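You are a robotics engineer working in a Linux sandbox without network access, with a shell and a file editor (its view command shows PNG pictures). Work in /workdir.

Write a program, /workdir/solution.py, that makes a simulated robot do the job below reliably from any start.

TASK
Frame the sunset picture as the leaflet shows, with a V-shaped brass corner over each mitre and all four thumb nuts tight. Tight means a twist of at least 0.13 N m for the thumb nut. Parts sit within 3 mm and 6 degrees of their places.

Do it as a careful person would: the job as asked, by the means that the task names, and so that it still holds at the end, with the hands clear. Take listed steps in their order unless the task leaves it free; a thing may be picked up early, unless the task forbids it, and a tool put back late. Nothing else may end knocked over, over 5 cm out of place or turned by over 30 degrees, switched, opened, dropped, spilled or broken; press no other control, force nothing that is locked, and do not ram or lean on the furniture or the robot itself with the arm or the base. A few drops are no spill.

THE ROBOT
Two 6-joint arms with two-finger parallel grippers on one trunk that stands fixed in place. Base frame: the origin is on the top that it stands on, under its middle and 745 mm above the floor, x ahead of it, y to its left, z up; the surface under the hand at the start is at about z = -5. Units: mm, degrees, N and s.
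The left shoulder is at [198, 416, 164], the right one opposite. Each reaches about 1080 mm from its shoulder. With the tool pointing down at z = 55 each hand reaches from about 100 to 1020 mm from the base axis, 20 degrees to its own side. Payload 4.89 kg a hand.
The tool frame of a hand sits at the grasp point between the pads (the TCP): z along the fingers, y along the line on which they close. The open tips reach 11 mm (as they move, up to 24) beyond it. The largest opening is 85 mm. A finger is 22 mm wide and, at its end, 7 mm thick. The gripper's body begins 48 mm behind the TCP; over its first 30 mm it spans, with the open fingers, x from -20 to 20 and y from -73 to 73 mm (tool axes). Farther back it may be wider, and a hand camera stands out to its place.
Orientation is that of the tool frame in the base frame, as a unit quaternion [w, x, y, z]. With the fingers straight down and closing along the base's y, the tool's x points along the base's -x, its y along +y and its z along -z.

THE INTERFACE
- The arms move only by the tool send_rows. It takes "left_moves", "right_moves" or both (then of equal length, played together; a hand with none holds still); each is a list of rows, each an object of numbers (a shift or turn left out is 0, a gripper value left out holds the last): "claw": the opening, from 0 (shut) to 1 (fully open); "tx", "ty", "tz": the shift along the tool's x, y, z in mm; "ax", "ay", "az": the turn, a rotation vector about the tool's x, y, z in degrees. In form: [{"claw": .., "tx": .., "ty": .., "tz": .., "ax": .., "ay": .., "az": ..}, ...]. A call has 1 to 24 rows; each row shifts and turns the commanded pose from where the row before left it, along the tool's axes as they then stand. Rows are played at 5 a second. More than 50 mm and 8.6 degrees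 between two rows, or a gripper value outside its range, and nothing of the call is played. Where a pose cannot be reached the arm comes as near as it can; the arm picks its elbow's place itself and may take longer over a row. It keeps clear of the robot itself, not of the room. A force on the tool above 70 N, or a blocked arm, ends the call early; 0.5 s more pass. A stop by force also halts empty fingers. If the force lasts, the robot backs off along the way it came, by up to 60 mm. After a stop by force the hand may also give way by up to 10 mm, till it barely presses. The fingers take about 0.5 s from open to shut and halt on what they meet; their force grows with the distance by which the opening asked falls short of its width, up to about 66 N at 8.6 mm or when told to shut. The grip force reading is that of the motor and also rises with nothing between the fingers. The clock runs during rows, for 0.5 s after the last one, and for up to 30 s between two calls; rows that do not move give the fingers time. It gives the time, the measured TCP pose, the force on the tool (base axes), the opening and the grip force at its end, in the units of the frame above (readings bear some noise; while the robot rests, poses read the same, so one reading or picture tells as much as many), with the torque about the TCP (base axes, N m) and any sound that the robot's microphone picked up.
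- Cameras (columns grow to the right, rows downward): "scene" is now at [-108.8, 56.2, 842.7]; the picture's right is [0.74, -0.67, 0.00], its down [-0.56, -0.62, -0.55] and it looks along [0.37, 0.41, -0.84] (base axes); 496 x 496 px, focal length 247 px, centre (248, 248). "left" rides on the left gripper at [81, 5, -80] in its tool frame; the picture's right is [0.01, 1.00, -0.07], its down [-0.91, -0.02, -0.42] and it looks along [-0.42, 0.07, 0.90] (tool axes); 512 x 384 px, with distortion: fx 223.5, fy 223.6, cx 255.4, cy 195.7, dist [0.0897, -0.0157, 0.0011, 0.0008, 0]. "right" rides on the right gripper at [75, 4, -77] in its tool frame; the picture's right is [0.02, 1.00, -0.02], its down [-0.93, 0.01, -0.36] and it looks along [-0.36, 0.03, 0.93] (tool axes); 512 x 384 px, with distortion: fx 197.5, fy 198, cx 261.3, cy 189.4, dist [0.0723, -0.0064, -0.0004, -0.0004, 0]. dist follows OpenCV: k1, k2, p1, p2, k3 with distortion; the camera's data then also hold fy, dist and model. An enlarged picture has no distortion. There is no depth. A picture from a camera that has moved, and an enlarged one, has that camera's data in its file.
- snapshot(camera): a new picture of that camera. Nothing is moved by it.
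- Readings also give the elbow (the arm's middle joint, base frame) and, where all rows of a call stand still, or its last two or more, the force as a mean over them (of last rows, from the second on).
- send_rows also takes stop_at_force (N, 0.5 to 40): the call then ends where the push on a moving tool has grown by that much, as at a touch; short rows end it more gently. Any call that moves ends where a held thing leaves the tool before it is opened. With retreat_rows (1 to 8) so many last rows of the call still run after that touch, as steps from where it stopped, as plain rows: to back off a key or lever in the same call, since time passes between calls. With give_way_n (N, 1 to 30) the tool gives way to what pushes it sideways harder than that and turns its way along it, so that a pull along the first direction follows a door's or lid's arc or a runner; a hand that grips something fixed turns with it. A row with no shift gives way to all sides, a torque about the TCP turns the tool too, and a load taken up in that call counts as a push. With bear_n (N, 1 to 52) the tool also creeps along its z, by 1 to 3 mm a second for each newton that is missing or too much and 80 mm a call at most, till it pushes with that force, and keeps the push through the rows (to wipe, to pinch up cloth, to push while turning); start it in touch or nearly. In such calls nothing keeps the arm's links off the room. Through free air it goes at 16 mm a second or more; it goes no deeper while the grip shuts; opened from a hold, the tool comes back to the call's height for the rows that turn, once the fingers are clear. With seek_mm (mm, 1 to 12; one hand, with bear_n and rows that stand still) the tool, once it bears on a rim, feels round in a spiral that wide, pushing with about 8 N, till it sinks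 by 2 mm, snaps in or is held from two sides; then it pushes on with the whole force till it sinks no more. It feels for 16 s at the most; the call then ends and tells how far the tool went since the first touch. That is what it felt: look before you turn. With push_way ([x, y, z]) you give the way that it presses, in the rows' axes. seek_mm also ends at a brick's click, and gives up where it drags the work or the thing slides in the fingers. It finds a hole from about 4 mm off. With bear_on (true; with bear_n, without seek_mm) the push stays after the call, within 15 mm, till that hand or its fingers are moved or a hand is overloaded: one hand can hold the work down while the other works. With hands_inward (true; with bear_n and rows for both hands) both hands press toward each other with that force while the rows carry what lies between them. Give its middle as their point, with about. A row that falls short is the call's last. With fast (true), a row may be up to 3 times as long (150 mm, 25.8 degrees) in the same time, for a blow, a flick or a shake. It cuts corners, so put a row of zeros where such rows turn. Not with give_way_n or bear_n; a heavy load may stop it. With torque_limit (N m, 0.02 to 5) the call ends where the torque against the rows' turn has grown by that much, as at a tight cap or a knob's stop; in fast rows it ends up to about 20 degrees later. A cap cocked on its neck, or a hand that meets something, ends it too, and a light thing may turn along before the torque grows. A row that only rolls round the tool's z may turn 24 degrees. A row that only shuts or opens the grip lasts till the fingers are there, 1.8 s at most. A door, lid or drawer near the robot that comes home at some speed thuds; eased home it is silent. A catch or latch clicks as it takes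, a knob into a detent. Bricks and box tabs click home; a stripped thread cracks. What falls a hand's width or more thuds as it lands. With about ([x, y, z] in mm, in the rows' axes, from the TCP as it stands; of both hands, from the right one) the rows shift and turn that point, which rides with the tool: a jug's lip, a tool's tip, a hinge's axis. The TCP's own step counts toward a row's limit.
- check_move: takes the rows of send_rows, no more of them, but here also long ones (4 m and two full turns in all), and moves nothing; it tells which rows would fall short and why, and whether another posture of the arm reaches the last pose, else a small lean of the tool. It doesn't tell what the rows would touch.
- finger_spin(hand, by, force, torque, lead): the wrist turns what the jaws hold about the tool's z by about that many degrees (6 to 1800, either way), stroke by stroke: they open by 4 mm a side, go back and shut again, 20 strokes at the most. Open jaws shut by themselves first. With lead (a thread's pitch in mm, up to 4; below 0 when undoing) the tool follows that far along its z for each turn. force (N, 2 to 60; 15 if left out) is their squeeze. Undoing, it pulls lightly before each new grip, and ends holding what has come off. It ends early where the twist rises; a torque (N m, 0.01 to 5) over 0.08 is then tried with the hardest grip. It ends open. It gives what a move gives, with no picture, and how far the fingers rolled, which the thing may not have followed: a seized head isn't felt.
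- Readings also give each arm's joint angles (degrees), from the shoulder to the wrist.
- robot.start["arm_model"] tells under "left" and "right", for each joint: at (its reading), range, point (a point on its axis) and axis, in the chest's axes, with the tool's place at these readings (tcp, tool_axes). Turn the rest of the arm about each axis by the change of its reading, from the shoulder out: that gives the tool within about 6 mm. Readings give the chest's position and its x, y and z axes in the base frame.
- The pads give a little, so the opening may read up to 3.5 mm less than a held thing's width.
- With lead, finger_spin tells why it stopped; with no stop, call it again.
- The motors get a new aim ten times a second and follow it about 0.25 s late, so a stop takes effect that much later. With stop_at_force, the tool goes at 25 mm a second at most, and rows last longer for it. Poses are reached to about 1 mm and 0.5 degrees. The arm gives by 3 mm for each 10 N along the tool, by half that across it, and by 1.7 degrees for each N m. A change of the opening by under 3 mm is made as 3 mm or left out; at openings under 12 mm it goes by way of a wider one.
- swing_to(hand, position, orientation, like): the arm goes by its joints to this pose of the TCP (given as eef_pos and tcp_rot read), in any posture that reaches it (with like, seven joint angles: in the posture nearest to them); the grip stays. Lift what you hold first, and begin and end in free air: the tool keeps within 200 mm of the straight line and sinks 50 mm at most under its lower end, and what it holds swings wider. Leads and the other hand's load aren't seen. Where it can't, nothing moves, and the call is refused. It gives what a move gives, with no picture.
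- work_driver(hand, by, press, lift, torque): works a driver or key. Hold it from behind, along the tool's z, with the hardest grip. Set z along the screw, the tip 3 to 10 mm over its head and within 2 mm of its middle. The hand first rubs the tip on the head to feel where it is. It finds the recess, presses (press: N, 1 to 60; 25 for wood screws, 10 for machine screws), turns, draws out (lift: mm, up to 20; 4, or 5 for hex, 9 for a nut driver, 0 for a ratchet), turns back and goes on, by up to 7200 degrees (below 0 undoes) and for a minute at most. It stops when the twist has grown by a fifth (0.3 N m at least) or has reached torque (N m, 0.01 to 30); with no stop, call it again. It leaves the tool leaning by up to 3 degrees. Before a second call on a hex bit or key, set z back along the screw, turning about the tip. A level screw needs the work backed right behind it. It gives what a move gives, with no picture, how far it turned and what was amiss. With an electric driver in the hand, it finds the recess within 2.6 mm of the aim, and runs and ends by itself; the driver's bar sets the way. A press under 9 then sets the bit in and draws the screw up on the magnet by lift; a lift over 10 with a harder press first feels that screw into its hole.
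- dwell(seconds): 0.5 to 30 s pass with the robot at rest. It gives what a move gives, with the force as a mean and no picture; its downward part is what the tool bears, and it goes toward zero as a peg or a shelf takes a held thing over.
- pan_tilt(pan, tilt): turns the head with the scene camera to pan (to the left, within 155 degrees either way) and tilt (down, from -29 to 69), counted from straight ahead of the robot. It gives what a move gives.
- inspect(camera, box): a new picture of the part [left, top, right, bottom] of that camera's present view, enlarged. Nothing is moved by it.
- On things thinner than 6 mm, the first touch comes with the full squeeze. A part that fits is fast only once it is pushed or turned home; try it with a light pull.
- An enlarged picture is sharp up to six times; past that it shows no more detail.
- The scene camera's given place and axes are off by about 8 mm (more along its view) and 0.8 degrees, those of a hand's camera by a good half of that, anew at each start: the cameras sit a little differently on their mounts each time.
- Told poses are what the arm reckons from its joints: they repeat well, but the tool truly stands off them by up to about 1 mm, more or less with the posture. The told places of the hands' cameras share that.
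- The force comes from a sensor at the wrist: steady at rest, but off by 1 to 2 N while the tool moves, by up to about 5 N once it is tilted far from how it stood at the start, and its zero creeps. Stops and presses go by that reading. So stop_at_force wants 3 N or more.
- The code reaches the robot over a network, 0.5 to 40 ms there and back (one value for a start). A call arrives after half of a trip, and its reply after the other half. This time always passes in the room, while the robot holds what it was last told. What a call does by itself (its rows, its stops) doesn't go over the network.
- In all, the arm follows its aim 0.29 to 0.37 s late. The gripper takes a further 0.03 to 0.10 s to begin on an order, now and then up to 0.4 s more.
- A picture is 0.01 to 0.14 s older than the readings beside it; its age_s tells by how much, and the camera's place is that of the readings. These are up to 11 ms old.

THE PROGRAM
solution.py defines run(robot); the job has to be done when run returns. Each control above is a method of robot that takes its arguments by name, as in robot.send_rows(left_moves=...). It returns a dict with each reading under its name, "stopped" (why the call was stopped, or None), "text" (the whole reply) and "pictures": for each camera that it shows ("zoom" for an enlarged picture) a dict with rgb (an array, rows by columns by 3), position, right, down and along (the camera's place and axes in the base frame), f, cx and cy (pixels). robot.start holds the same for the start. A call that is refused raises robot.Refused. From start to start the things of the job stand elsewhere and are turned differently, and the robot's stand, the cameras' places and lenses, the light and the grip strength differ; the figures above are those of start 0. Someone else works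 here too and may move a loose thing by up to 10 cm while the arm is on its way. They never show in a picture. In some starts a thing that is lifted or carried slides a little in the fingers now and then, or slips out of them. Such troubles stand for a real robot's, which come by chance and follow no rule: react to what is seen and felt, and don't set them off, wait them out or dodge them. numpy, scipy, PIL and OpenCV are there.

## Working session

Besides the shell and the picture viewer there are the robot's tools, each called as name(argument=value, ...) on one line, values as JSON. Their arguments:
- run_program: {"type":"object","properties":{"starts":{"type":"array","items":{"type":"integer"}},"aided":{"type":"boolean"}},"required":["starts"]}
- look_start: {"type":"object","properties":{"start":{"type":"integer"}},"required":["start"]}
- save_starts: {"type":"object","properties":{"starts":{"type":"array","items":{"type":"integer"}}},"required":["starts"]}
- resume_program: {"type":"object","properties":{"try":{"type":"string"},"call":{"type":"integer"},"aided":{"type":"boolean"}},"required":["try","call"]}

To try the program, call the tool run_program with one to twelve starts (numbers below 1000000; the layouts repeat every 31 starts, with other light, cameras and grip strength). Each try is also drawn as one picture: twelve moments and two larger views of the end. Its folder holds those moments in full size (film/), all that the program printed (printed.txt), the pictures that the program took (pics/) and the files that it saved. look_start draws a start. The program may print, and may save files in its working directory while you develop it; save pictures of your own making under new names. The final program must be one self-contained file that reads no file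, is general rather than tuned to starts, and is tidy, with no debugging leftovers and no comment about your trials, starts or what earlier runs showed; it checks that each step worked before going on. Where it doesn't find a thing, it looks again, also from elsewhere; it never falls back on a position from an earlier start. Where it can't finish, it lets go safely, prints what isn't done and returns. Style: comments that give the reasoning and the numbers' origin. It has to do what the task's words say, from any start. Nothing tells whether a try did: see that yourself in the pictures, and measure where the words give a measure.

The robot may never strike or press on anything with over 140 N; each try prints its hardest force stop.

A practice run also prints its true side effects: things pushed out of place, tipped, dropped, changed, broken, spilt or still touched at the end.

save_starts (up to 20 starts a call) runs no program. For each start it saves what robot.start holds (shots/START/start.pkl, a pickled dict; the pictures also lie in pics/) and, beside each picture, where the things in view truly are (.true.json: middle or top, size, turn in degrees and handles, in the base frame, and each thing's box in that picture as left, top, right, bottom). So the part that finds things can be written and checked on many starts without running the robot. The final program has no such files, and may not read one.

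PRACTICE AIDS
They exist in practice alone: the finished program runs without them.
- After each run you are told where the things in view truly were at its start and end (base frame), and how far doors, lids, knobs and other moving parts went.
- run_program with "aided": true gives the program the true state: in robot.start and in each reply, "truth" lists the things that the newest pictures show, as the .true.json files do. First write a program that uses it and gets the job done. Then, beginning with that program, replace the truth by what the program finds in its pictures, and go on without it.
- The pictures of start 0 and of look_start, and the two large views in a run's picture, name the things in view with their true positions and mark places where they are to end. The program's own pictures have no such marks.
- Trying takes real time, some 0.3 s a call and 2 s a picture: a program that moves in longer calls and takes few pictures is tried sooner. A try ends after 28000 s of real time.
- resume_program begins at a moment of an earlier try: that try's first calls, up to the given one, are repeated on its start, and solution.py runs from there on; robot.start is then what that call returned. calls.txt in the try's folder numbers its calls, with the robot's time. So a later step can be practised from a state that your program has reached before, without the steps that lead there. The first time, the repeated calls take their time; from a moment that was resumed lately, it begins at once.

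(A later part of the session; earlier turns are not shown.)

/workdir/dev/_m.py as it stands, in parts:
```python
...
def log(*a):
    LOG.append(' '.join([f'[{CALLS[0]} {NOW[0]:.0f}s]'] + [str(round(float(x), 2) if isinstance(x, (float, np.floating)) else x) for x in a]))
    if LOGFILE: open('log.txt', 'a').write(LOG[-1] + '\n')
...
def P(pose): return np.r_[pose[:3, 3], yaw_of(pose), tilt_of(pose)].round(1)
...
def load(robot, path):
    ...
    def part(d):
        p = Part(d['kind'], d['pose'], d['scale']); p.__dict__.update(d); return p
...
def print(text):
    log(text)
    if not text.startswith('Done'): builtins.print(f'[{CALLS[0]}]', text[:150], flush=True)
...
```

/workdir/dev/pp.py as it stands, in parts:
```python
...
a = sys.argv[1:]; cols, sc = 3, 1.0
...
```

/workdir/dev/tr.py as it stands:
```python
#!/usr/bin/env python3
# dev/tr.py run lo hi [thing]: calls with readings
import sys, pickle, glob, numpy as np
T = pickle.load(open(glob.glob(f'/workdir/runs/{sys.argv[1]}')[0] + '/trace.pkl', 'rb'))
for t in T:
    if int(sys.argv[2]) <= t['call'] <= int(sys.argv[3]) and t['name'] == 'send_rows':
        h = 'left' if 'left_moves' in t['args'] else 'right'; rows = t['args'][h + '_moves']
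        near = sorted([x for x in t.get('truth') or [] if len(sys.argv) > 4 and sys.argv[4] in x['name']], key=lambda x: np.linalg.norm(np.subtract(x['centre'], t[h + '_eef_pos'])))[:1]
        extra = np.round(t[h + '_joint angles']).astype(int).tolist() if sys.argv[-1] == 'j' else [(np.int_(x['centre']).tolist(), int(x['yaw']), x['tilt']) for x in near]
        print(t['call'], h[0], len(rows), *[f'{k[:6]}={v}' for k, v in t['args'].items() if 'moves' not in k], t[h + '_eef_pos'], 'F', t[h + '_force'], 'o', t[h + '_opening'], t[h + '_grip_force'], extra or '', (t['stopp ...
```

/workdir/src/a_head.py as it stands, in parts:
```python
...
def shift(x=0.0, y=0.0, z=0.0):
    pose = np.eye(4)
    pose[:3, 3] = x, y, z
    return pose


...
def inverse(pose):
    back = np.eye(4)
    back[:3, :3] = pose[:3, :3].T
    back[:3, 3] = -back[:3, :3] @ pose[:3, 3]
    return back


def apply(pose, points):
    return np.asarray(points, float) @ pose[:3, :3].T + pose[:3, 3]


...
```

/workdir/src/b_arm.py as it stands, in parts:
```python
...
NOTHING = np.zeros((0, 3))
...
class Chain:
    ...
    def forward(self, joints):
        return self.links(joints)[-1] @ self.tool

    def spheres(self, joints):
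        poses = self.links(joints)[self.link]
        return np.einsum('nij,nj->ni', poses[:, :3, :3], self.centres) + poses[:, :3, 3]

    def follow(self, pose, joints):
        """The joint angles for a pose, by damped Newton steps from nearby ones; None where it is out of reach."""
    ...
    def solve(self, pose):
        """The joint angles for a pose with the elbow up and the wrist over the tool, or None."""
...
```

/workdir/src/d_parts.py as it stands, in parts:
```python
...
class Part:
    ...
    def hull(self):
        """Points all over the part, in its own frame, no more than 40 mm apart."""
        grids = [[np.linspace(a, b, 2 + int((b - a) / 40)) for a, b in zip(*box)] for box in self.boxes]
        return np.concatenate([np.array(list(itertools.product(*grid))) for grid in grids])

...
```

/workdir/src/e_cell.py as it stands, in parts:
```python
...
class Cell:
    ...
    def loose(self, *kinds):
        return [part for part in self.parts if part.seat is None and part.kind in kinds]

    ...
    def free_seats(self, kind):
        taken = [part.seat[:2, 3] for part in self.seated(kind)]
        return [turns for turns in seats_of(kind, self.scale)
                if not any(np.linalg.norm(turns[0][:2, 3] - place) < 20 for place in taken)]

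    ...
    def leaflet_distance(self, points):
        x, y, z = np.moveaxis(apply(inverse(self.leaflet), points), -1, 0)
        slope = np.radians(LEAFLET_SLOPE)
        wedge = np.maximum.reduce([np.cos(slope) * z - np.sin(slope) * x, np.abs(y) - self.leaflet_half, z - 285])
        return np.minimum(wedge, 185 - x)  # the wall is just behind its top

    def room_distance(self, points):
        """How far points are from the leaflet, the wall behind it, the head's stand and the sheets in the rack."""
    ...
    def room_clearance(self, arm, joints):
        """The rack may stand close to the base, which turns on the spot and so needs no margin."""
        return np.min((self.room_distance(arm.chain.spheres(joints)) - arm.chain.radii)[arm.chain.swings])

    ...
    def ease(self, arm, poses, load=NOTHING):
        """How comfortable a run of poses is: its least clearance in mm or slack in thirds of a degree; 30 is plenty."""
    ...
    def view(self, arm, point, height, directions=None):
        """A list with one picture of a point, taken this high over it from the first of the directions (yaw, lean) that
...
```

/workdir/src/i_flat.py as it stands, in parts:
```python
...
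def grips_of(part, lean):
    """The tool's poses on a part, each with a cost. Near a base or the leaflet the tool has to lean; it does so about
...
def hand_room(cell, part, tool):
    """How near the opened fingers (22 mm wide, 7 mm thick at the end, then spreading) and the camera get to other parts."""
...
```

```bash
cd /workdir && sed -n '/STEP 6/,$p' runs/035_start130/log.txt | grep -v TEXT | cut -c1-110 | head -30; python3 dev/tr.py 035_start130 196 250 pane | cut -c1-170; python3 dev/pp.py 035_start130 218 229 240 -1 -c 2
```

```text
[183 334s] STEP 6 the pane
[186 338s] rack [282.9 714.5  -2.9   2.6   0. ] 0.46
[186 338s] plans [(15, 1, 0, 1), (15, -1, 0, 1), (15, -1, 0, 1)]
[189 347s] grip pane 2.9 2.78
[193 353s] panel [-1.02 -0.03  0.09] 0.97
[194 353s] peaks [63.] [41.55] 2.81 41.55
[198 361s] foot short 5.13
[209 384s] touch pane [7.78 3.78]
[217 401s] panel [ 0.23  0.35 -0.02] 0.97
[223 415s] touch pane [7.28 3.38]
[226 417s] panel [-0.08 -0.09  0.03] 0.97
[232 431s] touch pane [7.28 3.48]
[240 450s] panel [-0.07 -0.19 -0.02] 0.98
[246 464s] touch pane [7.38 3.48]
[249 466s] panel [ 0.08  0.34 -0.01] 0.97
[255 480s] touch pane [7.38 3.38]
[263 495s] panel [ 0.01 -0.2   0.  ] 0.98
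[269 509s] touch pane [7.28 3.28]
[272 511s] panel [ 0.23 -0.24  0.01] 0.97
[278 525s] touch pane [7.08 3.48]
[286 542s] panel [-0.41  0.26 -0.01] 0.98
[292 556s] touch pane [7.38 3.58]
[295 558s] panel [ 0.16 -0.16 -0.01] 0.98
[295 558s] Trouble with the pane: the pane does not lie flat.
[302 573s] touch pane [7.18 3.38]
[310 588s] panel [-0.14  0.16  0.02] 0.97
[316 602s] touch pane [7.28 3.38]
[319 604s] panel [-0.1   0.11 -0.01] 0.99
[325 618s] touch pane [7.28 3.18]
[333 635s] panel [-0.18 -0.01  0.03] 0.98
196 l 1 [309.6, 298.8, 175.6] F [0.6, -0.6, 0.2] o 2.9 44.4 [([260, 326, 111], -81, 55)] 
197 l 3 [310.6, 299.1, 175.7] F [0.4, -0.5, 0.1] o 2.9 44.5 [([261, 326, 111], -81, 55)] 
198 l 17 stop_a=3 [287.3, 296.4, 143.6] F [0.2, -0.6, 0.0] o 2.9 44.3 [([237, 323, 80], -81, 55)] row 16: the force on the tool changed by as m
199 l 3 [288.3, 296.0, 143.8] F [0.5, -0.4, 0.4] o 38.2 0.4 [([244, 324, 72], -80, 48)] 
200 l 15 [331.4, 301.8, 61.2] F [1.1, -0.5, 0.5] o 38.2 0.5 [([263, 326, 33], -82, 6)] 
201 l 4 stop_a=3 [333.0, 302.3, 50.6] F [0.3, -0.5, 1.9] o 38.2 0.2 [([263, 326, 28], -82, 4)] row 4: the force on the tool changed by as mu
202 l 6 [342.7, 303.6, 51.3] F [0.2, -0.6, 0.7] o 38.2 0.1 [([263, 326, 28], -82, 4)] 
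203 l 2 [370.9, 307.9, 93.2] F [0.1, -1.1, 0.6] o 38.2 0.1 [([263, 326, 28], -82, 4)] 
204 l 6 [294.4, 327.4, 85.0] F [0.5, -0.4, 0.1] o 0.0 40.2 [([263, 326, 28], -82, 4)] 
205 l 15 stop_a=3 [294.9, 327.2, 54.1] F [1.1, 0.0, 0.9] o 0.0 39.8 [([263, 326, 28], -82, 5)] row 13: the force on the tool changed by as m
206 l 5 [293.9, 327.0, 93.9] F [0.6, -0.1, -0.3] o 0.0 39.7 [([263, 326, 28], -82, 4)] 
207 l 3 [271.9, 273.2, 84.4] F [1.0, -0.3, -0.2] o 0.0 39.8 [([263, 326, 28], -82, 4)] 
208 l 15 stop_a=3 [271.9, 273.3, 50.1] F [1.0, -0.4, 0.9] o 0.0 40.3 [([263, 326, 28], -82, 5)] row 14: the force on the tool changed by as m
209 l 5 [271.8, 273.1, 90.1] F [0.5, -0.1, -0.8] o 0.0 39.3 [([263, 326, 28], -82, 4)] 
210 l 12 [404.5, 342.5, 95.0] F [0.2, -0.4, 0.0] o 0.0 39.3 [([263, 326, 28], -82, 4)] 
211 l 17 stop_a=3 [404.7, 342.5, 45.0] F [0.4, -0.2, 0.2] o 0.0 39.9 [([263, 326, 28], -82, 4)] 
212 l 21 stop_a=5 [344.8, 333.6, 44.7] F [0.3, -0.1, 0.3] o 0.0 39.7 [([263, 326, 28], -82, 4)] 
213 l 1 [347.6, 334.7, 44.7] F [0.1, 0.1, -0.2] o 0.0 39.5 [([263, 326, 28], -82, 4)] 
214 l 5 [347.4, 334.6, 95.1] F [0.3, -0.5, 0.0] o 0.0 39.7 [([263, 326, 28], -82, 4)] 
215 l 5 [285.8, 290.5, 243.0] F [0.4, -0.7, 0.0] o 85.0 0.0 [([263, 326, 28], -82, 4)] 
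216 l 1 [285.9, 290.3, 242.9] F [0.3, -0.3, -0.1] o 85.0 0.0 [([263, 326, 28], -82, 4)] 
218 l 6 [294.3, 327.5, 84.3] F [1.2, -0.7, 0.4] o 0.0 40.2 [([263, 326, 28], -82, 4)] 
219 l 15 stop_a=3 [294.5, 327.5, 53.6] F [0.9, -0.3, 1.2] o 0.0 40.4 [([263, 326, 28], -82, 5)] row 13: the force on the tool changed by as m
220 l 5 [294.2, 327.3, 93.7] F [0.5, -0.2, 0.2] o 0.0 40.2 [([263, 326, 28], -82, 4)] 
221 l 3 [271.5, 273.3, 85.0] F [0.8, -0.3, 0.2] o 0.0 40.3 [([263, 326, 28], -82, 4)] 
222 l 15 stop_a=3 [271.9, 273.3, 49.7] F [0.4, -0.4, 1.1] o 0.0 40.7 [([263, 326, 28], -82, 5)] row 14: the force on the tool changed by as m
223 l 5 [271.6, 273.3, 89.7] F [0.8, -0.3, -0.3] o 0.0 40.5 [([263, 326, 28], -82, 4)] 
224 l 5 [285.2, 291.2, 242.7] F [0.6, -0.2, 0.4] o 85.0 0.0 [([263, 326, 28], -82, 4)] 
225 l 1 [285.1, 291.2, 242.4] F [0.7, 0.1, 0.1] o 85.0 0.1 [([263, 326, 28], -82, 4)] 
227 l 6 [294.0, 327.1, 84.2] F [0.4, -0.2, 0.6] o 0.0 40.8 [([263, 326, 28], -82, 4)] 
228 l 15 stop_a=3 [294.5, 327.4, 53.6] F [0.7, 0.1, 0.3] o 0.0 40.2 [([263, 326, 28], -82, 5)] row 13: the force on the tool changed by as m
229 l 5 [294.6, 327.1, 93.6] F [0.2, -0.1, -0.2] o 0.0 40.2 [([263, 326, 28], -82, 4)] 
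230 l 3 [270.8, 273.7, 84.3] F [1.0, -0.2, 0.4] o 0.0 40.0 [([263, 326, 28], -82, 4)] 
231 l 15 stop_a=3 [271.6, 273.5, 49.8] F [0.3, -0.3, 1.4] o 0.0 39.9 [([263, 326, 28], -82, 5)] row 14: the force on the tool changed by as m
232 l 5 [271.1, 273.5, 89.7] F [0.3, -0.4, 0.1] o 0.0 40.8 [([263, 326, 28], -82, 4)] 
233 l 12 [287.3, 160.2, 94.6] F [0.4, 0.0, 0.1] o 0.0 40.1 [([263, 326, 28], -82, 4)] 
234 l 17 stop_a=3 [287.3, 160.4, 45.3] F [0.8, -0.4, 0.4] o 0.0 40.3 [([264, 324, 20], -82, 0)] 
235 l 21 stop_a=5 [278.8, 220.0, 45.3] F [0.4, -0.8, 0.3] o 0.0 40.5 [([264, 324, 20], -82, 0)] 
236 l 1 [279.4, 217.1, 45.0] F [0.4, -0.2, -0.3] o 0.0 40.7 [([264, 324, 20], -82, 0)] 
237 l 5 [279.2, 217.3, 95.3] F [0.4, -0.2, -0.3] o 0.0 40.0 [([263, 326, 28], -82, 4)] 
238 l 16 [285.8, 291.5, 243.2] F [0.9, -0.6, 0.2] o 85.3 0.1 [([263, 326, 28], -82, 4)] 
239 l 1 [285.7, 291.3, 243.0] F [0.5, -0.6, 0.1] o 85.3 0.0 [([263, 326, 28], -82, 4)] 
241 l 6 [294.3, 327.1, 84.2] F [0.4, -0.5, 0.8] o 0.0 40.2 [([263, 326, 28], -82, 4)] 
242 l 15 stop_a=3 [294.6, 327.1, 53.7] F [0.9, -0.3, 1.4] o 0.0 40.4 [([263, 326, 28], -82, 5)] row 13: the force on the tool changed by as m
243 l 5 [294.6, 327.2, 93.2] F [0.7, -0.1, -0.3] o 0.0 39.6 [([263, 326, 28], -82, 4)] 
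244 l 3 [271.5, 273.3, 84.5] F [0.9, 0.0, 0.3] o 0.0 40.3 [([263, 326, 28], -82, 4)] 
245 l 15 stop_a=3 [271.5, 273.3, 49.8] F [0.5, 0.0, 1.3] o 0.0 39.9 [([263, 326, 28], -82, 5)] row 14: the force on the tool changed by as m
246 l 5 [271.2, 273.2, 90.0] F [0.9, -0.1, -0.1] o 0.0 40.3 [([263, 326, 28], -82, 4)] 
247 l 5 [286.2, 291.6, 242.9] F [0.8, 0.1, 0.1] o 85.0 0.0 [([263, 326, 28], -82, 4)] 
248 l 1 [286.4, 291.8, 242.8] F [0.4, -0.4, -0.2] o 85.0 0.0 [([263, 326, 28], -82, 4)] 
250 l 6 [294.3, 327.3, 84.1] F [0.8, 0.0, 0.8] o 0.0 26.1 [([263, 326, 28], -82, 4)] 
```

View /workdir/dev/m.png

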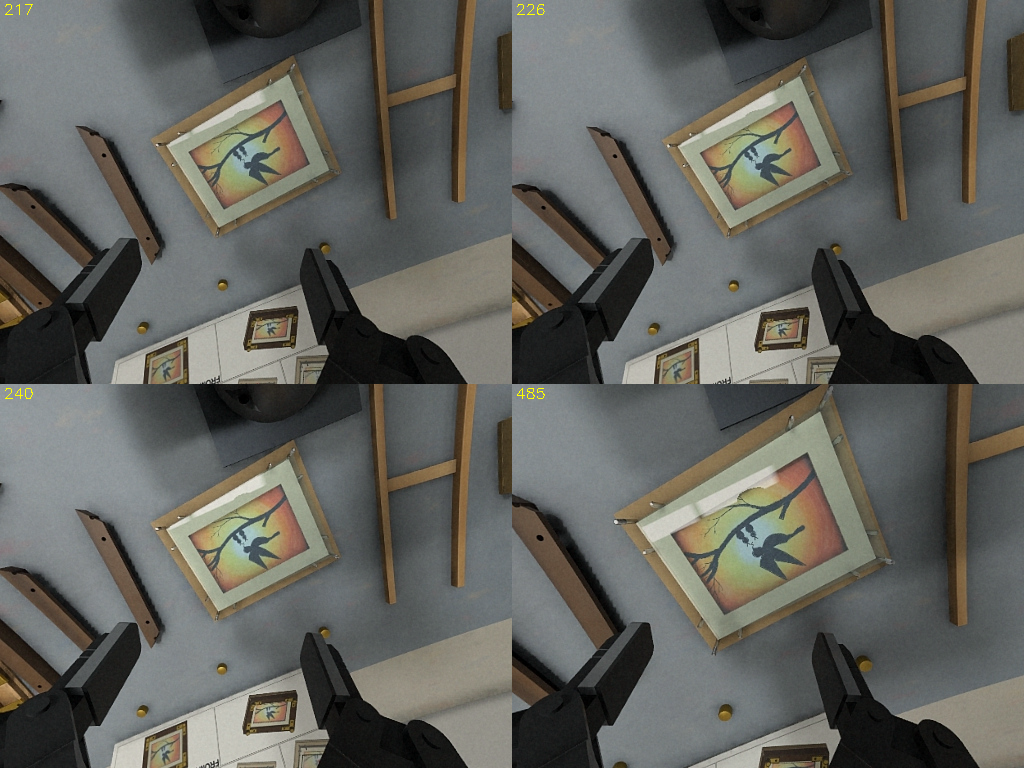

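```bash
cd /workdir && show() { awk -F'[[ ]' -v a=$2 -v b=$3 '$2>=a && $2<=b' runs/$1/log.txt | grep -v "seen\|TEXT" | cut -c1-120; }; show 035_start134 296 312; python3 dev/tr.py 035_start134 294 314 rail | cut -c1-130; show 035_start137 225 243;  python3 dev/tr.py 035_start137 226 240 rail | cut -c1-130
```

```text
[296 532s] grip long rail 24.4 24.53
[303 541s] panel [-0.06  0.16  0.07] 0.99
[304 542s] in hand [-0.21  0.47  0.12 -0.   -0.07 -0.31] 0.93
[308 549s] short 2.72 [ 0.7 -0.9 -0.6]
[309 553s] wiggle 0.4 2.72 [-2.   0.8  8.7]
[310 556s] wiggle 1.2 2.62 [-1.2  1.4  7.6]
[311 560s] wiggle 2.2 2.52 [-1.2  1.8  7.3]
[312 564s] wiggle 3.2 2.42 [-3.1 -2.   7.7]
[312 564s] Trouble with a long rail: the long rail does not go down.
295 l 4 stop_a=4.0 [275.6, -314.3, 38.7] F [-0.5, -0.4, 0.0] o 34.5 0.1 [([275, -314, 10], 7, 0)] 
296 l 1 [275.6, -314.3, 38.7] F [-0.4, -0.5, 0.1] o 24.4 31.4 [([275, -315, 10], 7, 0)] 
297 l 5 [275.5, -314.7, 79.1] F [-0.2, 0.5, -1.2] o 24.4 32.1 [([275, -315, 50], 7, 0)] 
298 l 15 [321.1, -8.5, 103.2] F [-0.8, -0.4, -0.8] o 24.4 31.8 [([321, -9, 75], 91, 0)] 
299 l 1 [321.1, -8.4, 103.3] F [-0.8, -0.3, -0.4] o 24.4 31.5 [([321, -9, 75], 91, 0)] 
301 l 6 [360.1, 9.1, 103.0] F [-0.6, -0.5, -0.4] o 24.4 31.9 [([360, 9, 72], 91, 0)] 
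302 l 1 [360.1, 9.2, 102.9] F [-0.8, -0.8, 0.0] o 24.4 31.7 [([360, 9, 72], 91, 0)] 
304 l 4 [360.0, 8.9, 102.4] F [-0.3, -0.2, -0.4] o 24.4 32.6 [([360, 9, 71], 91, 0)] 
305 l 1 [366.4, 9.7, 87.5] F [-0.4, -0.1, -0.4] o 24.4 31.9 [([366, 9, 56], 91, 0)] 
306 l 7 stop_a=4.0 [366.7, 9.3, 66.5] F [-0.9, 0.0, -0.1] o 24.4 32.0 [([367, 9, 35], 91, 0)] 
307 l 5 [360.4, 9.4, 66.2] F [0.0, 0.2, -0.4] o 24.4 31.8 [([360, 9, 35], 91, 0)] 
308 l 7 stop_a=4.0 [360.1, 9.3, 53.8] F [0.7, -0.9, -0.6] o 24.4 32.2 [([360, 9, 23], 91, 0)] row 7: the force on the tool changed
309 l 15 bear_n=9 [360.2, 9.1, 53.8] F [-2.0, 0.8, 8.7] o 24.4 31.8 [([360, 9, 23], 91, 0)] 
310 l 15 bear_n=9 [360.3, 9.0, 53.7] F [-1.2, 1.4, 7.6] o 24.4 31.1 [([360, 9, 23], 91, 0)] 
311 l 15 bear_n=9 [360.4, 9.0, 53.6] F [-1.2, 1.8, 7.3] o 24.4 32.0 [([360, 9, 23], 91, 0)] 
312 l 15 bear_n=9 [360.2, 8.7, 53.5] F [-3.1, -2.0, 7.7] o 24.4 32.0 [([360, 8, 23], 91, 0)] 
313 l 2 [360.3, 8.8, 53.5] F [-2.9, -1.8, 7.9] o 24.4 32.3 [([360, 8, 23], 91, 0)] 
314 l 17 [276.5, -312.5, 105.3] F [-0.4, -0.2, -0.1] o 0.0 23.7 [([305, -315, 10], 8, 180)] row 15: the held thing left the tool; 
[225 417s] measure long rail [-0.22 -0.18 -0.    0.    0.    0.04] 1.0
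[227 420s] grip long rail 25.7 25.67
[234 429s] panel [-4.    0.29 -0.21] 0.69
[235 431s] in hand [ 0.38 -0.29  0.14  0.    0.05  0.06] 0.99
[239 437s] short 11.74 [0.5 2.4 0.6]
[240 441s] wiggle 0.4 11.04 [0.6 3.1 7.8]
[241 444s] wiggle 1.2 10.84 [0.9 2.9 9.7]
[242 448s] wiggle 2.2 10.64 [-0.2  0.9  9.2]
[243 452s] wiggle 3.2 9.74 [-1.5  2.4  9. ]
[243 452s] Trouble with a long rail: the long rail does not go down.
226 r 5 stop_a=4.0 [333.2, 191.0, 33.1] F [0.9, 0.4, 0.7] o 36.0 0.1 [([330, 191, 3], 2, 0)] 
227 r 1 [333.2, 191.0, 33.3] F [0.9, 0.2, 1.2] o 25.7 89.0 [([330, 191, 3], 2, 0)] 
228 r 5 [332.6, 191.4, 73.1] F [0.8, 0.1, -0.5] o 25.7 88.9 [([329, 191, 43], 2, 0)] 
229 r 16 [210.9, 379.5, 100.3] F [1.0, 1.2, -0.1] o 25.7 88.2 [([212, 383, 70], -93, 0)] 
230 r 1 [211.0, 379.4, 100.4] F [1.0, 1.1, 0.0] o 25.7 88.9 [([212, 383, 70], -93, 0)] 
232 r 4 [211.3, 380.0, 100.3] F [1.0, 1.0, 0.1] o 25.7 88.6 [([212, 384, 70], -93, 0)] 
233 r 1 [211.4, 380.0, 100.3] F [1.1, 1.0, 0.0] o 25.7 88.4 [([212, 384, 70], -93, 0)] 
235 r 5 [211.6, 376.4, 99.9] F [0.9, 1.2, -0.3] o 25.7 88.9 [([212, 380, 70], -93, 0)] 
236 r 1 [203.7, 376.6, 84.1] F [0.6, 1.2, 0.3] o 25.7 88.8 [([204, 380, 54], -93, 0)] 
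237 r 8 stop_a=4.0 [203.7, 377.2, 62.4] F [0.6, 1.3, 0.1] o 25.7 88.6 [([204, 381, 32], -93, 0)] 
238 r 5 [209.5, 377.1, 62.3] F [-2.2, 2.6, 0.7] o 25.7 88.3 [([210, 381, 32], -94, 1)] 
239 r 8 stop_a=4.0 [210.4, 376.5, 57.9] F [0.5, 2.4, 0.6] o 25.7 88.9 [([211, 380, 28], -94, 0)] row 4: the force on the tool chan
240 r 15 bear_n=9 push_w=[0.258, -0.006, 0.966] [210.2, 377.7, 57.2] F [0.6, 3.1, 7.8] o 25.7 88.9 [([211, 381, 27], -93, 1)] 
```

```bash
cd /workdir && cat > dev/lg.sh <<'E'
#!/bin/bash
# dev/lg.sh run lo hi: log lines
awk -F'[[ ]' -v a=$2 -v b=$3 '$2>=a && $2<=b' /workdir/runs/$1/log.txt | grep -v "${4:-seen\|TEXT}" | cut -c1-120
E
chmod +x dev/lg.sh; dev/lg.sh 035_start172 120 207;  python3 dev/tr.py 035_start172 133 204 spacer | grep -v " l 1 " | cut -c1-130;
```

```text
[120 238s] rack [291.7 583.   -6.2   0.    0. ] 0.52
[120 238s] Done: finding the pane.
[120 238s] STEP 4 the spacer
[120 238s] plan spacer left lean 30 [0.95]
[126 245s] measure spacer [ 0.39  1.16  0.76 -4.35 -0.47  0.01] 0.74
[126 245s] plan spacer left lean 30 [0.93]
[129 250s] measure spacer [ 0.27  0.06 -0.   -0.   -0.    0.08] 0.79
[132 252s] measure spacer [-0.16 -0.04 -0.   -0.   -0.   -0.01] 0.8
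[135 256s] grip spacer 11.2 11.28
[142 266s] panel [-0.62 -1.16 -0.82] 0.31
[145 270s] panel [-23.98  71.75  30.38] 0.81
[151 277s] panel [-0.12 -0.32  0.14] 0.84
[152 279s] in hand [-0.08 -0.09  0.06 -0.11  0.03 -0.03] 0.43
[152 279s] Trouble with the spacer: the spacer has shifted in the fingers.
[178 328s] plan spacer left lean 30 [0.03]
[184 350s] measure spacer [-1.22  0.17  0.58 -1.24 -2.35  0.48] 0.82
[184 350s] plan spacer left lean 30 [0.92]
[187 356s] measure spacer [ 0.22  0.04 -0.   -0.    0.    0.03] 0.82
[190 358s] measure spacer [ 0.33 -0.03 -0.   -0.    0.    0.01] 0.85
[192 361s] grip spacer 11.2 11.28
[200 375s] panel [-10.06  -0.76  -0.2 ] 0.93
[201 377s] in hand [-1.32  0.19 -0.07  0.8   0.08  0.  ] 0.66
[203 381s] short 16.03 [ 1.   1.1 -0.2]
[204 384s] wiggle 0.4 13.23 [-1.1  1.   6.5]
[205 388s] wiggle 1.2 12.83 [0.5 0.2 3.9]
[206 392s] wiggle 2.2 12.33 [ 0.4 -1.   4.1]
[207 396s] wiggle 3.2 11.63 [ 0.4 -1.6  3.8]
[207 396s] Trouble with the spacer: the spacer does not go down.
133 l 4 stop_a=4.0 [291.9, 380.4, 32.8] F [0.9, -1.3, -0.1] o 21.1 0.3 [([225, 409, 5], -82, 5)] row 4: the force on the tool chan
136 l 5 [291.5, 380.4, 72.8] F [1.4, -2.0, -2.5] o 11.2 17.3 [([226, 409, 41], -83, 7)] 
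137 l 18 [365.3, 214.0, 84.8] F [0.9, 0.2, 0.2] o 11.5 17.7 [([323, 154, 47], -7, 11)] 
140 l 5 [351.6, 235.5, 84.2] F [1.5, -0.8, -0.2] o 11.5 17.7 [([313, 173, 47], -4, 12)] 
143 l 9 [326.1, 165.8, 239.9] F [0.8, -0.7, -1.1] o 11.5 17.3 [([268, 131, 193], -43, 34)] 
146 l 13 [357.0, 161.6, 84.5] F [0.9, 0.8, 0.1] o 11.2 17.4 [([357, 88, 51], 28, 11)] 
149 l 5 [334.3, 173.6, 84.0] F [0.6, 0.3, -0.2] o 11.2 18.1 [([334, 100, 51], 28, 11)] 
152 l 5 [334.2, 173.6, 83.7] F [0.3, 1.0, 0.2] o 11.2 17.9 [([334, 100, 51], 28, 10)] 
153 l 2 [334.1, 173.6, 83.7] F [0.6, 0.3, 0.3] o 11.2 18.0 [([334, 100, 51], 28, 10)] 
154 l 22 [298.2, 378.8, 60.5] F [22.9, -9.5, -1.1] o 12.0 20.1 [([231, 404, 43], -80, 10)] 
156 l 10 stop_a=4.0 [293.1, 379.7, 34.8] F [10.3, -4.5, -3.9] o 12.0 20.6 [([229, 408, 31], -83, 17)] row 10: the force on the too
158 l 5 [291.1, 380.2, 84.9] F [1.9, -2.1, -1.6] o 22.1 0.1 [([230, 410, 5], -86, 5)] 
159 l 15 [147.9, -131.8, 343.4] F [0.5, 1.1, -0.6] o 84.8 0.0 [([230, 410, 5], -86, 5)] 
163 l 23 [128.6, -36.7, 319.0] F [0.1, 0.5, 0.1] o 84.8 0.0 [([230, 410, 5], -86, 5)] 
166 l 23 [127.6, 216.4, 319.7] F [1.5, -1.1, -0.9] o 84.8 0.0 [([230, 410, 5], -86, 5)] 
169 l 24 [273.6, 372.8, 339.5] F [1.2, -0.7, -0.8] o 84.8 0.0 [([230, 410, 5], -86, 5)] 
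170 l 14 [264.9, 502.2, 350.6] F [0.7, -0.2, -0.1] o 84.8 0.1 [([230, 410, 5], -86, 5)] 
173 l 15 [93.7, 667.5, 319.3] F [0.1, 0.4, -0.6] o 84.8 0.1 [([230, 410, 5], -86, 5)] 
179 l 17 [258.4, 351.2, 142.1] F [0.9, -0.7, -0.5] o 84.8 0.1 [([230, 410, 5], -86, 5)] 
182 l 4 [254.1, 454.7, 149.3] F [0.4, -0.6, -0.4] o 84.8 0.1 [([230, 410, 5], -86, 5)] 
185 l 15 [295.8, 377.6, 82.2] F [1.7, -2.1, -1.6] o 41.5 0.0 [([230, 410, 5], -86, 5)] 
188 l 2 [295.1, 377.9, 47.5] F [2.0, -1.9, -1.1] o 21.6 0.1 [([230, 410, 5], -86, 5)] 
191 l 4 stop_a=4.0 [295.6, 377.5, 32.3] F [0.8, -1.9, -0.6] o 21.6 0.7 [([231, 410, 5], -86, 5)] 
193 l 5 [295.6, 377.4, 71.7] F [2.6, -1.9, -2.2] o 11.2 18.4 [([231, 410, 41], -86, 6)] 
194 l 24 [309.3, 221.4, 193.2] F [1.4, -0.2, -0.5] o 11.2 18.2 [([362, 232, 135], 102, 44)] 
195 l 14 [316.6, 131.8, 84.3] F [0.2, 0.1, 0.1] o 11.2 18.1 [([315, 58, 57], 27, 3)] 
198 l 6 [333.8, 174.3, 84.5] F [0.9, 0.5, 0.1] o 11.2 18.0 [([332, 100, 57], 27, 3)] 
201 l 5 [342.8, 179.2, 84.4] F [0.2, 0.4, -0.3] o 11.2 18.5 [([341, 105, 57], 27, 3)] 
203 l 15 stop_a=4.0 [344.2, 179.9, 50.4] F [1.0, 1.1, -0.2] o 11.2 18.6 [([343, 105, 26], 28, 7)] row 10: the force on the tool ch
204 l 15 bear_n=4 push_w=[0.504, -0.012, 0.864] [343.9, 180.0, 49.6] F [-1.1, 1.0, 6.5] o 11.2 18.8 [([342, 105, 26], 28, 7)] 
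```

```bash
cd /workdir && cat > dev/slides.py <<'E'
import pickle, glob, sys, numpy as np
from scipy.spatial.transform import Rotation
N = {'picture': 'sunset', 'spacer': 'black spacer', 'mount': 'window mount', 'pane': 'clear pane', 'long': 'long frame', 'short': 'short frame', 'corner': 'brass corner', 'nut': 'thumb nut'}
for run in sorted(sum([glob.glob(f'/workdir/runs/{a}*') for a in sys.argv[1:]], [])):
    try: T = pickle.load(open(run + '/trace.pkl', 'rb'))
    except Exception: continue
    out = []; n = 0
    for l in open(run + '/log.txt'):
        if '] grip ' not in l: continue
        c = int(l[1:].split()[0]); kind = l.split('] grip ')[1].split()[0]
        rows = [t for t in T if t['call'] >= c and t['name'] == 'send_rows']; h = 'left' if 'left_moves' in rows[0]['args'] else 'right'
        if rows[0][h + '_opening'] < 1: continue
        n += 1; last = None; ev = ''; pos = rows[0][h + '_eef_pos']; path = 0
        for i, t in enumerate(rows):
            if i and (h + '_moves' not in t['args'] or any('claw' in r for r in t['args'][h + '_moves']) or 'bear_n' in t['args'] or 'asked' in (t['stopped'] or '')): break
            path += np.linalg.norm(np.subtract(t[h + '_eef_pos'], pos)); pos = t[h + '_eef_pos']
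            if 'left the' in (t['stopped'] or ''): ev += f" OUT@{t['time'] - rows[0]['time']:.0f}s"; break
            near = sorted([x for x in t.get('truth') or [] if N[kind] in x['name'] and 'rest' not in x['name']], key=lambda x: np.linalg.norm(np.subtract(x['centre'], pos)))
            if not near: continue
            w, x, y, z = t[h + '_tcp_rot']; rel = Rotation.from_quat([x, y, z, w]).inv().apply(np.subtract(near[0]['centre'], pos))
            if last is not None and 1.9 < np.linalg.norm(rel - last) < 40: ev += f" {np.round(rel - last).astype(int).tolist()}@{t['time'] - rows[0]['time']:.0f}s".replace(', ', ',')
            last = rel
        if ev: out.append(f'{n}{kind}{ev}')
    print(run.split('/')[-1].replace('_start', '/'), n, '|', '; '.join(out)[:260])
E
python3 dev/slides.py 028 031 034 035
```

```text
031/100 10 | 
031/101 5 | 
031/102 7 | 1picture [4,-1,4]@13s; 6long OUT@3s; 7long OUT@3s
031/107 16 | 13nut [-7,26,-1]@8s [0,-1,-16]@10s
031/109 12 | 12corner [16,1,33]@2s OUT@2s
031/94 16 | 10corner [1,1,0]@6s
031/96 13 | 5long [0,0,2]@7s; 8short [0,1,3]@7s; 10corner OUT@5s
031/97 16 | 
031/98 14 | 
031/99 0 | 
034/124 8 | 5long [-10,0,38]@2s [4,8,-17]@10s [7,-1,-23]@12s [0,-7,0]@14s; 6long [-1,-1,2]@6s
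034/130 4 | 
034/132 14 | 
034/134 0 | 
034/135 16 | 
034/137 4 | 
034/145 16 | 
034/147 16 | 
034/148 2 | 1picture OUT@8s; 2picture [0,0,38]@2s [-1,5,-7]@20s
034/149 16 | 14nut [-2,0,0]@5s
034/153 16 | 9corner [-3,-1,4]@2s [-2,-1,1]@5s [3,1,-2]@13s; 14nut [0,0,-16]@24s
034/154 8 | 1picture OUT@2s; 3spacer [-1,0,8]@2s [1,1,5]@5s [-1,-1,-4]@14s; 5pane [3,0,4]@7s
035/124 6 | 3mount [-1,-2,-1]@7s; 5long OUT@2s
035/130 4 | 4pane [2,0,4]@2s
035/132 16 | 
035/134 8 | 1picture [3,0,4]@6s; 2picture [1,2,-1]@2s; 3spacer [-1,0,5]@5s; 7long [0,0,3]@8s
035/137 17 | 1picture [3,0,4]@6s; 6long [0,0,2]@6s; 13corner [0,0,2]@13s
035/157 16 | 14nut [0,0,-16]@12s
035/170 18 | 6long [-1,1,-1]@7s; 15nut [-2,-1,0]@7s
035/172 4 | 2spacer [-2,1,3]@2s [-1,2,10]@6s [-3,-3,-3]@9s [-5,-1,-1]@12s [7,0,-3]@17s [9,0,-19]@29s; 3spacer [2,0,3]@2s
035/173 2 | 1picture [2,1,12]@2s; 2picture [-2,0,39]@2s [2,2,-10]@11s
035/174 3 | 1picture [4,0,5]@8s
035/175 16 | 2spacer [-2,2,0]@6s; 14nut [1,-1,-16]@14s
035/177 4 | 3mount [0,1,2]@2s [1,0,3]@8s [-2,0,-2]@32s OUT@33s
```

```bash
cd /workdir
cat dev/off.py | head -30; cat src/c_camera.py | sed -n 1,400p | grep -v "^$" | awk '/^def find_edges/,0'
```

```text
# offline helpers: from dev.off import *
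import sys,os,pickle,glob,json
exec(''.join(open(f).read() for f in sorted(glob.glob('/workdir/src/[a-y]_*.py'))))
exec(open('/workdir/dev/devlib.py').read())
from PIL import Image,ImageDraw
def draw(picture,outline=None,points=None,k=1,col=(255,0,255)):
    im=np.clip(picture.rgb,0,255).astype(np.uint8).copy()
    if k!=1: im=cv2.resize(im,None,fx=k,fy=k,interpolation=cv2.INTER_CUBIC)
    for pts,c in ((outline.points if outline is not None else None,col),(points,(0,255,0))):
        if pts is None: continue
        px,d=picture.project(np.asarray(pts,float))
        for p in px[d>5]: cv2.circle(im,tuple(np.round(((p+.5)*k-.5)*8).astype(int)),4,c,-1,cv2.LINE_AA,3)
    return im
def sheet(ims,out='/workdir/dev/m.png',c=3):
    h=max(i.shape[0] for i in ims);w=max(i.shape[1] for i in ims);r=(len(ims)+c-1)//c
    M=np.zeros((h*r,w*min(c,len(ims)),3),np.uint8)
    for k,i in enumerate(ims): M[k//c*h:k//c*h+i.shape[0],k%c*w:k%c*w+i.shape[1]]=i if i.ndim==3 else i[...,None]
    Image.fromarray(M).save(out)
def rectify(picture,frame,xr,yr,step=0.5):
    xs,ys=np.meshgrid(np.arange(*xr,step),np.arange(*yr,step)[::-1])
    px,d=picture.project(apply(frame,np.stack([xs,ys,0*xs],-1)))
    im=picture.colours(px); im[(px<0).any(-1)|(px>picture.size-1).any(-1)]=0
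    return np.clip(im,0,255).astype(np.uint8)
def find_edges(picture, outline, reach, mask):
    """Looks across the outline, `reach` mm to either side, for the first clear change from the face's own colour.
    Returns which points are in view, which of them found an edge, the edges' pixel places and their normals."""
    pixels, depth = picture.project(outline.points)
    along = unit(picture.project(outline.points + 0.3 * outline.along)[0] - pixels)
    normal = along[:, ::-1] * [1, -1]
    normal *= np.sign(np.sum(normal * (picture.project(outline.points + 0.3 * outline.outward)[0] - pixels), 1))[:, None]
    span = np.clip(reach * picture.focal[0] / np.maximum(depth, 20), 2, 40)
    # Where the wall below an edge shows, its two borders blur into one or are taken for each other: leave those out.
    wall = np.sum(normal * (picture.project(outline.points + outline.wall)[0] - pixels), 1)
    seen = (depth > 20) & (wall < 0.7)
    for side in (-1, 0, 1):
        at = np.clip(np.round(pixels + side * (np.minimum(span, 6) + 1)[:, None] * normal), 0, picture.size - 1).astype(int)
        seen &= mask[at[:, 1], at[:, 0]] > 0
    found = np.zeros(len(pixels), bool)
    if not seen.any():
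        return seen, found, pixels, normal
    widest = np.ceil(span[seen].max()) + 3
    steps = np.arange(-widest, widest + 0.1, 0.5)
    limit = span[seen, None]
    across = pixels[seen, None] + np.clip(steps, -limit - 3, limit + 3)[..., None] * normal[seen, None]
    profile = sum(picture.colours(across + k * along[seen, None]) for k in (-1.5, -0.5, 0.5, 1.5)) / 4
    profile = gaussian_filter1d(profile, 1.5, axis=1)
    slope = 2 * np.linalg.norm(np.gradient(profile, axis=1), axis=2)
    # A peak of the slope counts for less the more the colour has already changed 3 pixels before it.
    strayed = np.maximum.accumulate(np.linalg.norm(profile - profile[:, :1], axis=2), axis=1)
    strayed = np.pad(strayed, ((0, 0), (6, 0)))[:, :-6]
    score = slope * np.exp(-strayed / 25) * (slope == maximum_filter(slope, (1, 3))) * (np.abs(steps) <= limit)
    best, each = np.clip(score.argmax(1), 1, len(steps) - 2), np.arange(len(score))
    before, peak, after = (slope[each, best + k] for k in (-1, 0, 1))
    fraction = np.clip(0.5 * (before - after) / np.minimum(before - 2 * peak + after, -1e-6), -1, 1)
    found[seen] = score[each, best] > 2.5  # grey levels a pixel; the grain stays below that
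    pixels[seen] += (steps[best] + 0.5 * fraction)[:, None] * normal[seen]
    return seen, found, pixels, normal
def fit_edges(pictures, outline_at, start, spread, reaches, camera_at=None, hidden=(), tolerance=0.7):
    """Finds the numbers for which outline_at(numbers) lies on the pictures' edges.
    `spread` says how far each number is expected to be from `start`. The search narrows through `reaches` (mm).
    Returns the numbers, and the share of the points in view that lie on an edge."""
    start, spread = np.array(start, float), np.array(spread, float)
    numbers, masks = start.copy(), [picture.open_view(hidden) for picture in pictures]
    def misses(numbers):
        points, result = outline_at(numbers).points, []
        for picture, (_, found, pixels, normal) in zip(pictures, edges):
            at, depth = picture.project(points[found], camera_at and camera_at(picture, numbers))
            result.append(np.sum((at - pixels[found]) * normal[found], 1) * depth / picture.focal[0])
        return np.concatenate(result)
    for reach in reaches:
        if camera_at:
            for picture in pictures:
                picture.pose = camera_at(picture, numbers)
        edges = [find_edges(picture, outline_at(numbers), reach, mask) for picture, mask in zip(pictures, masks)]
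        # Neighbouring points err together, so a picture counts as 25 measurements however many points it has.
        weight = min(1, 25 * len(pictures) / (1 + sum(found.sum() for _, found, *_ in edges)))
        def residuals(numbers):
            miss = misses(numbers) * 5 / reach
            return np.r_[np.sign(miss) * np.sqrt(weight * np.log1p(miss * miss)), (numbers - start) / spread]
        numbers = least_squares(residuals, numbers, x_scale=spread, max_nfev=12).x
    in_view = sum(int(seen.sum()) for seen, *_ in edges)
    return numbers, np.sum(np.abs(misses(numbers)) < tolerance) / max(in_view, 20)
def fit_pose(pictures, outline, pose, spread, reaches=(4, 2, 1), frame=None, hidden=(), tolerance=0.7):
    """Refines a part's pose by shifts and turns in `frame` (its own, if none is given), each within about `spread`.
    Blur makes bright parts look a little larger and dark ones smaller; a seventh number takes that up."""
    frame = pose if frame is None else frame
    within = inverse(frame) @ pose
    def outline_at(numbers):
        return outline.scaled(1, numbers[6]).moved(frame @ motion(numbers[:6]) @ within)
    numbers, share = fit_edges(pictures, outline_at, np.zeros(7), [*spread, 0.05], reaches, None, hidden, tolerance)
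    return frame @ motion(numbers[:6]) @ within, share
```

```bash
cd /workdir && cat src/c_camera.py | grep -v "^$" | awk '/^def find_edges/{exit} {print}'; grep -h "calibration right" runs/035_start172/log.txt | cut -c1-150
```

```text
# ---------------------------------------------------------------------------------------------------------------------
# Pictures
def told_pose(data):
    u, _, vt = np.linalg.svd(np.array([data['right'], data['down'], data['along']], float).T)
    pose = shift(*data['position'])
    pose[:3, :3] = u @ vt
    return pose
class Picture:
    """A picture with its camera. `hidden` lists convex bodies (corner points, base frame) that stand in the way."""
    def __init__(self, data, error=np.zeros(6), hidden=()):
        self.rgb = np.asarray(data['rgb'], np.float32)
        self.told = told_pose(data)
        self.pose = self.told @ motion(error)
        self.focal = np.array([data['f'], data.get('fy', data['f'])])
        self.centre = np.array([data['cx'], data['cy']]) - 0.5  # the told centre counts from the pixels' corners
        self.distortion = np.array(data.get('dist', np.zeros(5)), float)
        self.size = np.array(self.rgb.shape[1::-1])
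        self.hidden = list(hidden)
    @property
    def place(self):
        return self.pose[:3, 3]
    def clear(self):
        return self.open_view(margin=1).astype(np.float32)
    def grain(self):
        """Which way the edges run: a vector at twice the angle of their normal, of length 1 where one is clear."""
        gy, gx = np.gradient(np.log(cv2.GaussianBlur(self.rgb, (0, 0), 0.8) + 20), axis=(0, 1))
        field = np.dstack([(gx * gx - gy * gy).sum(2), (2 * gx * gy).sum(2)])
        return cv2.GaussianBlur(field / ((gx * gx + gy * gy).sum(2) + 0.02 ** 2)[..., None], (0, 0), 1.2)
    def project(self, points, pose=None):
        """Pixel places and depths of points. What lies behind or far beside the camera lands outside the picture."""
        local = apply(inverse(self.pose if pose is None else pose), points)
        depth = local[..., 2]
        x, y = local[..., 0] / np.maximum(depth, 1e-3), local[..., 1] / np.maximum(depth, 1e-3)
        r2 = np.minimum(x * x + y * y, 3.0)  # the lens formula folds back far outside the picture
        k1, k2, p1, p2, k3 = self.distortion
        gain = 1 + r2 * (k1 + r2 * (k2 + r2 * k3))
        xy = np.stack([x * gain + 2 * p1 * np.clip(x * y, -3, 3) + p2 * (r2 + 2 * np.minimum(x * x, 3)),
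                       y * gain + 2 * p2 * np.clip(x * y, -3, 3) + p1 * (r2 + 2 * np.minimum(y * y, 3))], -1)
        return np.clip(xy * self.focal + self.centre, -2e4, 2e4), depth
    def colours(self, pixels, image=None):
        pixels = pixels.astype(np.float32)
        return cv2.remap(self.rgb if image is None else image, pixels[..., 0], pixels[..., 1], cv2.INTER_LINEAR,
                         borderMode=cv2.BORDER_REPLICATE)
    def open_view(self, more=(), margin=3):
        """A mask of the pixels that no known body covers."""
        mask = np.ones(self.rgb.shape[:2], np.uint8)
        for body in [*self.hidden, *more]:
            pairs = np.array(list(itertools.combinations(body, 2)))
            points = (pairs[:, :1] + np.linspace(0, 1, 7)[:, None] * (pairs[:, 1:] - pairs[:, :1])).reshape(-1, 3)
            pixels, depth = self.project(points)
            if (depth > 5).sum() > 2:
                cv2.fillConvexPoly(mask, cv2.convexHull(np.round(pixels[depth > 5]).astype(np.int32)), 0)
        return cv2.erode(mask, np.ones((2 * margin + 1,) * 2, np.uint8), borderValue=0)
def gripper_bodies(tool, opening):
    """The fingers and their links as boxes, a little larger than they show in the hand's own pictures."""
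    half, tip = opening / 2, tip_reach(opening)
    bodies = [box_corners((-40, -45, -140), (40, 45, -62))]
    for side in (-1, 1):
        bodies.append(box_corners((-12.5, side * (half - 1), tip - 42), (12.5, side * (half + 15), tip + 1)))
        bodies.append(np.r_[box_corners((-21, side * (half - 1), tip - 52), (21, side * (half + 34), tip - 32)),
                            box_corners((-21, side * 5, -80), (21, side * 76, -62))])
    return [apply(tool, body) for body in bodies]
# ---------------------------------------------------------------------------------------------------------------------
# Fitting a part's outline to the edges in pictures
class Outline:
    """Points on a part's edges, each with the edge's direction, the way out of the face, and the wall below it."""
    def __init__(self, points=(), along=(), outward=(), wall=None):
        self.points, self.along, self.outward = (np.reshape(a, (-1, 3)).astype(float) for a in (points, along, outward))
        self.wall = np.zeros_like(self.points) + (0 if wall is None else wall)
    def columns(self):
        return self.points, self.along, self.outward, self.wall
    def __add__(self, other):
        return Outline(*(np.r_[a, b] for a, b in zip(self.columns(), other.columns())))
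    def __getitem__(self, which):
        return Outline(*(column[which] for column in self.columns()))
    def moved(self, pose):
        return Outline(apply(pose, self.points), *(column @ pose[:3, :3].T for column in self.columns()[1:]))
    def solid(self):
        """With the walls' lower edges too: where a wall shows, that edge is the one against the background."""
        walled = self[self.wall.any(1)]
        return self + Outline(walled.points + walled.wall, walled.along, walled.outward, -walled.wall)
    def scaled(self, scale, swell=0.0):
        return Outline(self.points * scale + swell * self.outward, self.along, self.outward, self.wall * scale)
def polygon(corners, z=0.0, wall=0.0, spacing=3.0):
    """The outline of a face that lies to the left of the way round these corners; they are left out themselves."""
    outline = Outline()
    for a, b in zip(corners, [*corners[1:], corners[0]]):
        a, b = np.r_[a, z], np.r_[b, z]
        length, along = np.linalg.norm(b - a), unit(b - a)
        steps = np.linspace(2, length - 2, max(6, int(length / spacing)))[:, None]
        outline += Outline(a + steps * along, [along] * len(steps), [[along[1], -along[0], 0]] * len(steps), [0, 0, -wall])
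    return outline
def rectangle(a, b):
    return [(-a, -b), (a, -b), (a, b), (-a, b)]
def circle(x, y, z, radius, hole=False, count=16, wall=0.0):
    angles = np.arange(count) * 2 * np.pi / count
    radial = np.c_[np.cos(angles), np.sin(angles), np.zeros(count)]
    return Outline([x, y, z] + radius * radial, np.cross([0, 0, 1], radial), -radial if hole else radial, [0, 0, -wall])
[85 171s] calibration right 8 [ 0.73 -1.67 -2.38 -0.18 -0.16 -0.19 -0.57  0.4   0.22  0.13  0.94 -0.04] 0.95
```

```bash
cd /workdir && cat > dev/why.py <<'E'
def why(cell, arm, pose, load=NOTHING, joints=None):
    c = arm.chain
    slack = c.slack; c.slack = lambda j: 1; j = c.solve(pose) if joints is None else c.follow(pose, joints); c.slack = slack
    if j is None: return 'no ik'
    S = c.spheres(j); o = cell.other(arm); T = o.chain.spheres(o.parking); pts = apply(c.forward(j), np.r_[load, [[0, 0, 15]]])
    def gap(a, ar, b, br): return np.min(np.linalg.norm(a[:, None] - b, axis=2) - np.reshape(ar, (-1, 1)) - br)
    d = dict(slack=3 * c.slack(j), leaf=np.min(cell.leaflet_distance(S) - c.radii), room=cell.room_clearance(arm, j), table=np.min((S[:, 2] - c.radii)[(c.link > 0) & (c.link < 5)]) - cell.table - 55,
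             other=gap(S, c.radii, T, o.chain.radii) - 50, self=gap(S[c.link == 5], c.radii[c.link == 5], S[c.link < 2], c.radii[c.link < 2]), load=gap(pts, 0, S[c.link < 3], c.radii[c.link < 3]), lother=gap(pts, 0, T, o.chain.radii), lroom=np.min(cell.room_distance(pts)) + 10)
    return j.round().astype(int).tolist(), {k: round(v) for k, v in d.items() if v < 8}
E
cat > /tmp/a.py <<'E'
exec(open('/workdir/dev/off.py').read()); exec(open('/workdir/dev/why.py').read())
cell = load(None, 'runs/035_start172/state_4.pkl'); part = cell.loose('spacer')[0]; print(P(part.pose), cell.left.parking.round())
for arm in cell.arms:
  for lean in (0, 15):
    for g, c in grips_of(part, lean):
        t = part.pose @ g; e = cell.ease(arm, [t, shift(z=70) @ t])
        if e > -5 and c - lean / 3 in (0, 3): print(arm.name, lean, P(t), round(e), round(4 * hand_room(cell, part, t)), why(cell, arm, t)[1], [round(cell.ease(arm, [cell.panel.pose @ s @ g], apply(inverse(g), part.hull()))) for s in cell.free_seats('spacer')[0]])
print([(p.kind, P(p.pose)) for p in cell.parts[:4]])
E
python3 /tmp/a.py; python3 dev/pp.py 035_start172 126 129 132 139 142 151 -c 3 -s 0.8
```

```text
[226.4 408.7  -0.   98.1   5.4] [-124.  -24.   96.   72.   90.  -24.]
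right 0 [237.2 319.9  18.6   7.9   5.4] -5 89 {'other': -1} [30, 30]
right 0 [ 237.2  319.9   18.6 -172.1    5.4] -5 89 {'other': -6} [30, 30]
right 15 [239.8 320.1  20.9   8.7  11. ] -4 125 {} [30, 30]
right 15 [234.3 319.4  20.4   7.   19.7] 2 69 {'other': 7} [30, 30]
right 15 [ 234.3  319.4   20.4 -173.    19.7] 2 69 {'other': -16} [30, 30]
right 15 [ 239.8  320.1   20.9 -171.3   11. ] -4 125 {} [30, 30]
[('mount', array([403.5, 405.3,   4.2,  92.1,   0. ])), ('spacer', array([226.4, 408.7,  -0. ,  98.1,   5.4])), ('long rail', array([ 235.8,  -31.6,   -6.2, -173.2,    0. ])), ('long rail', array([ 308.6,  -87.9,   -6.2, -169.2,    0. ]))]
```

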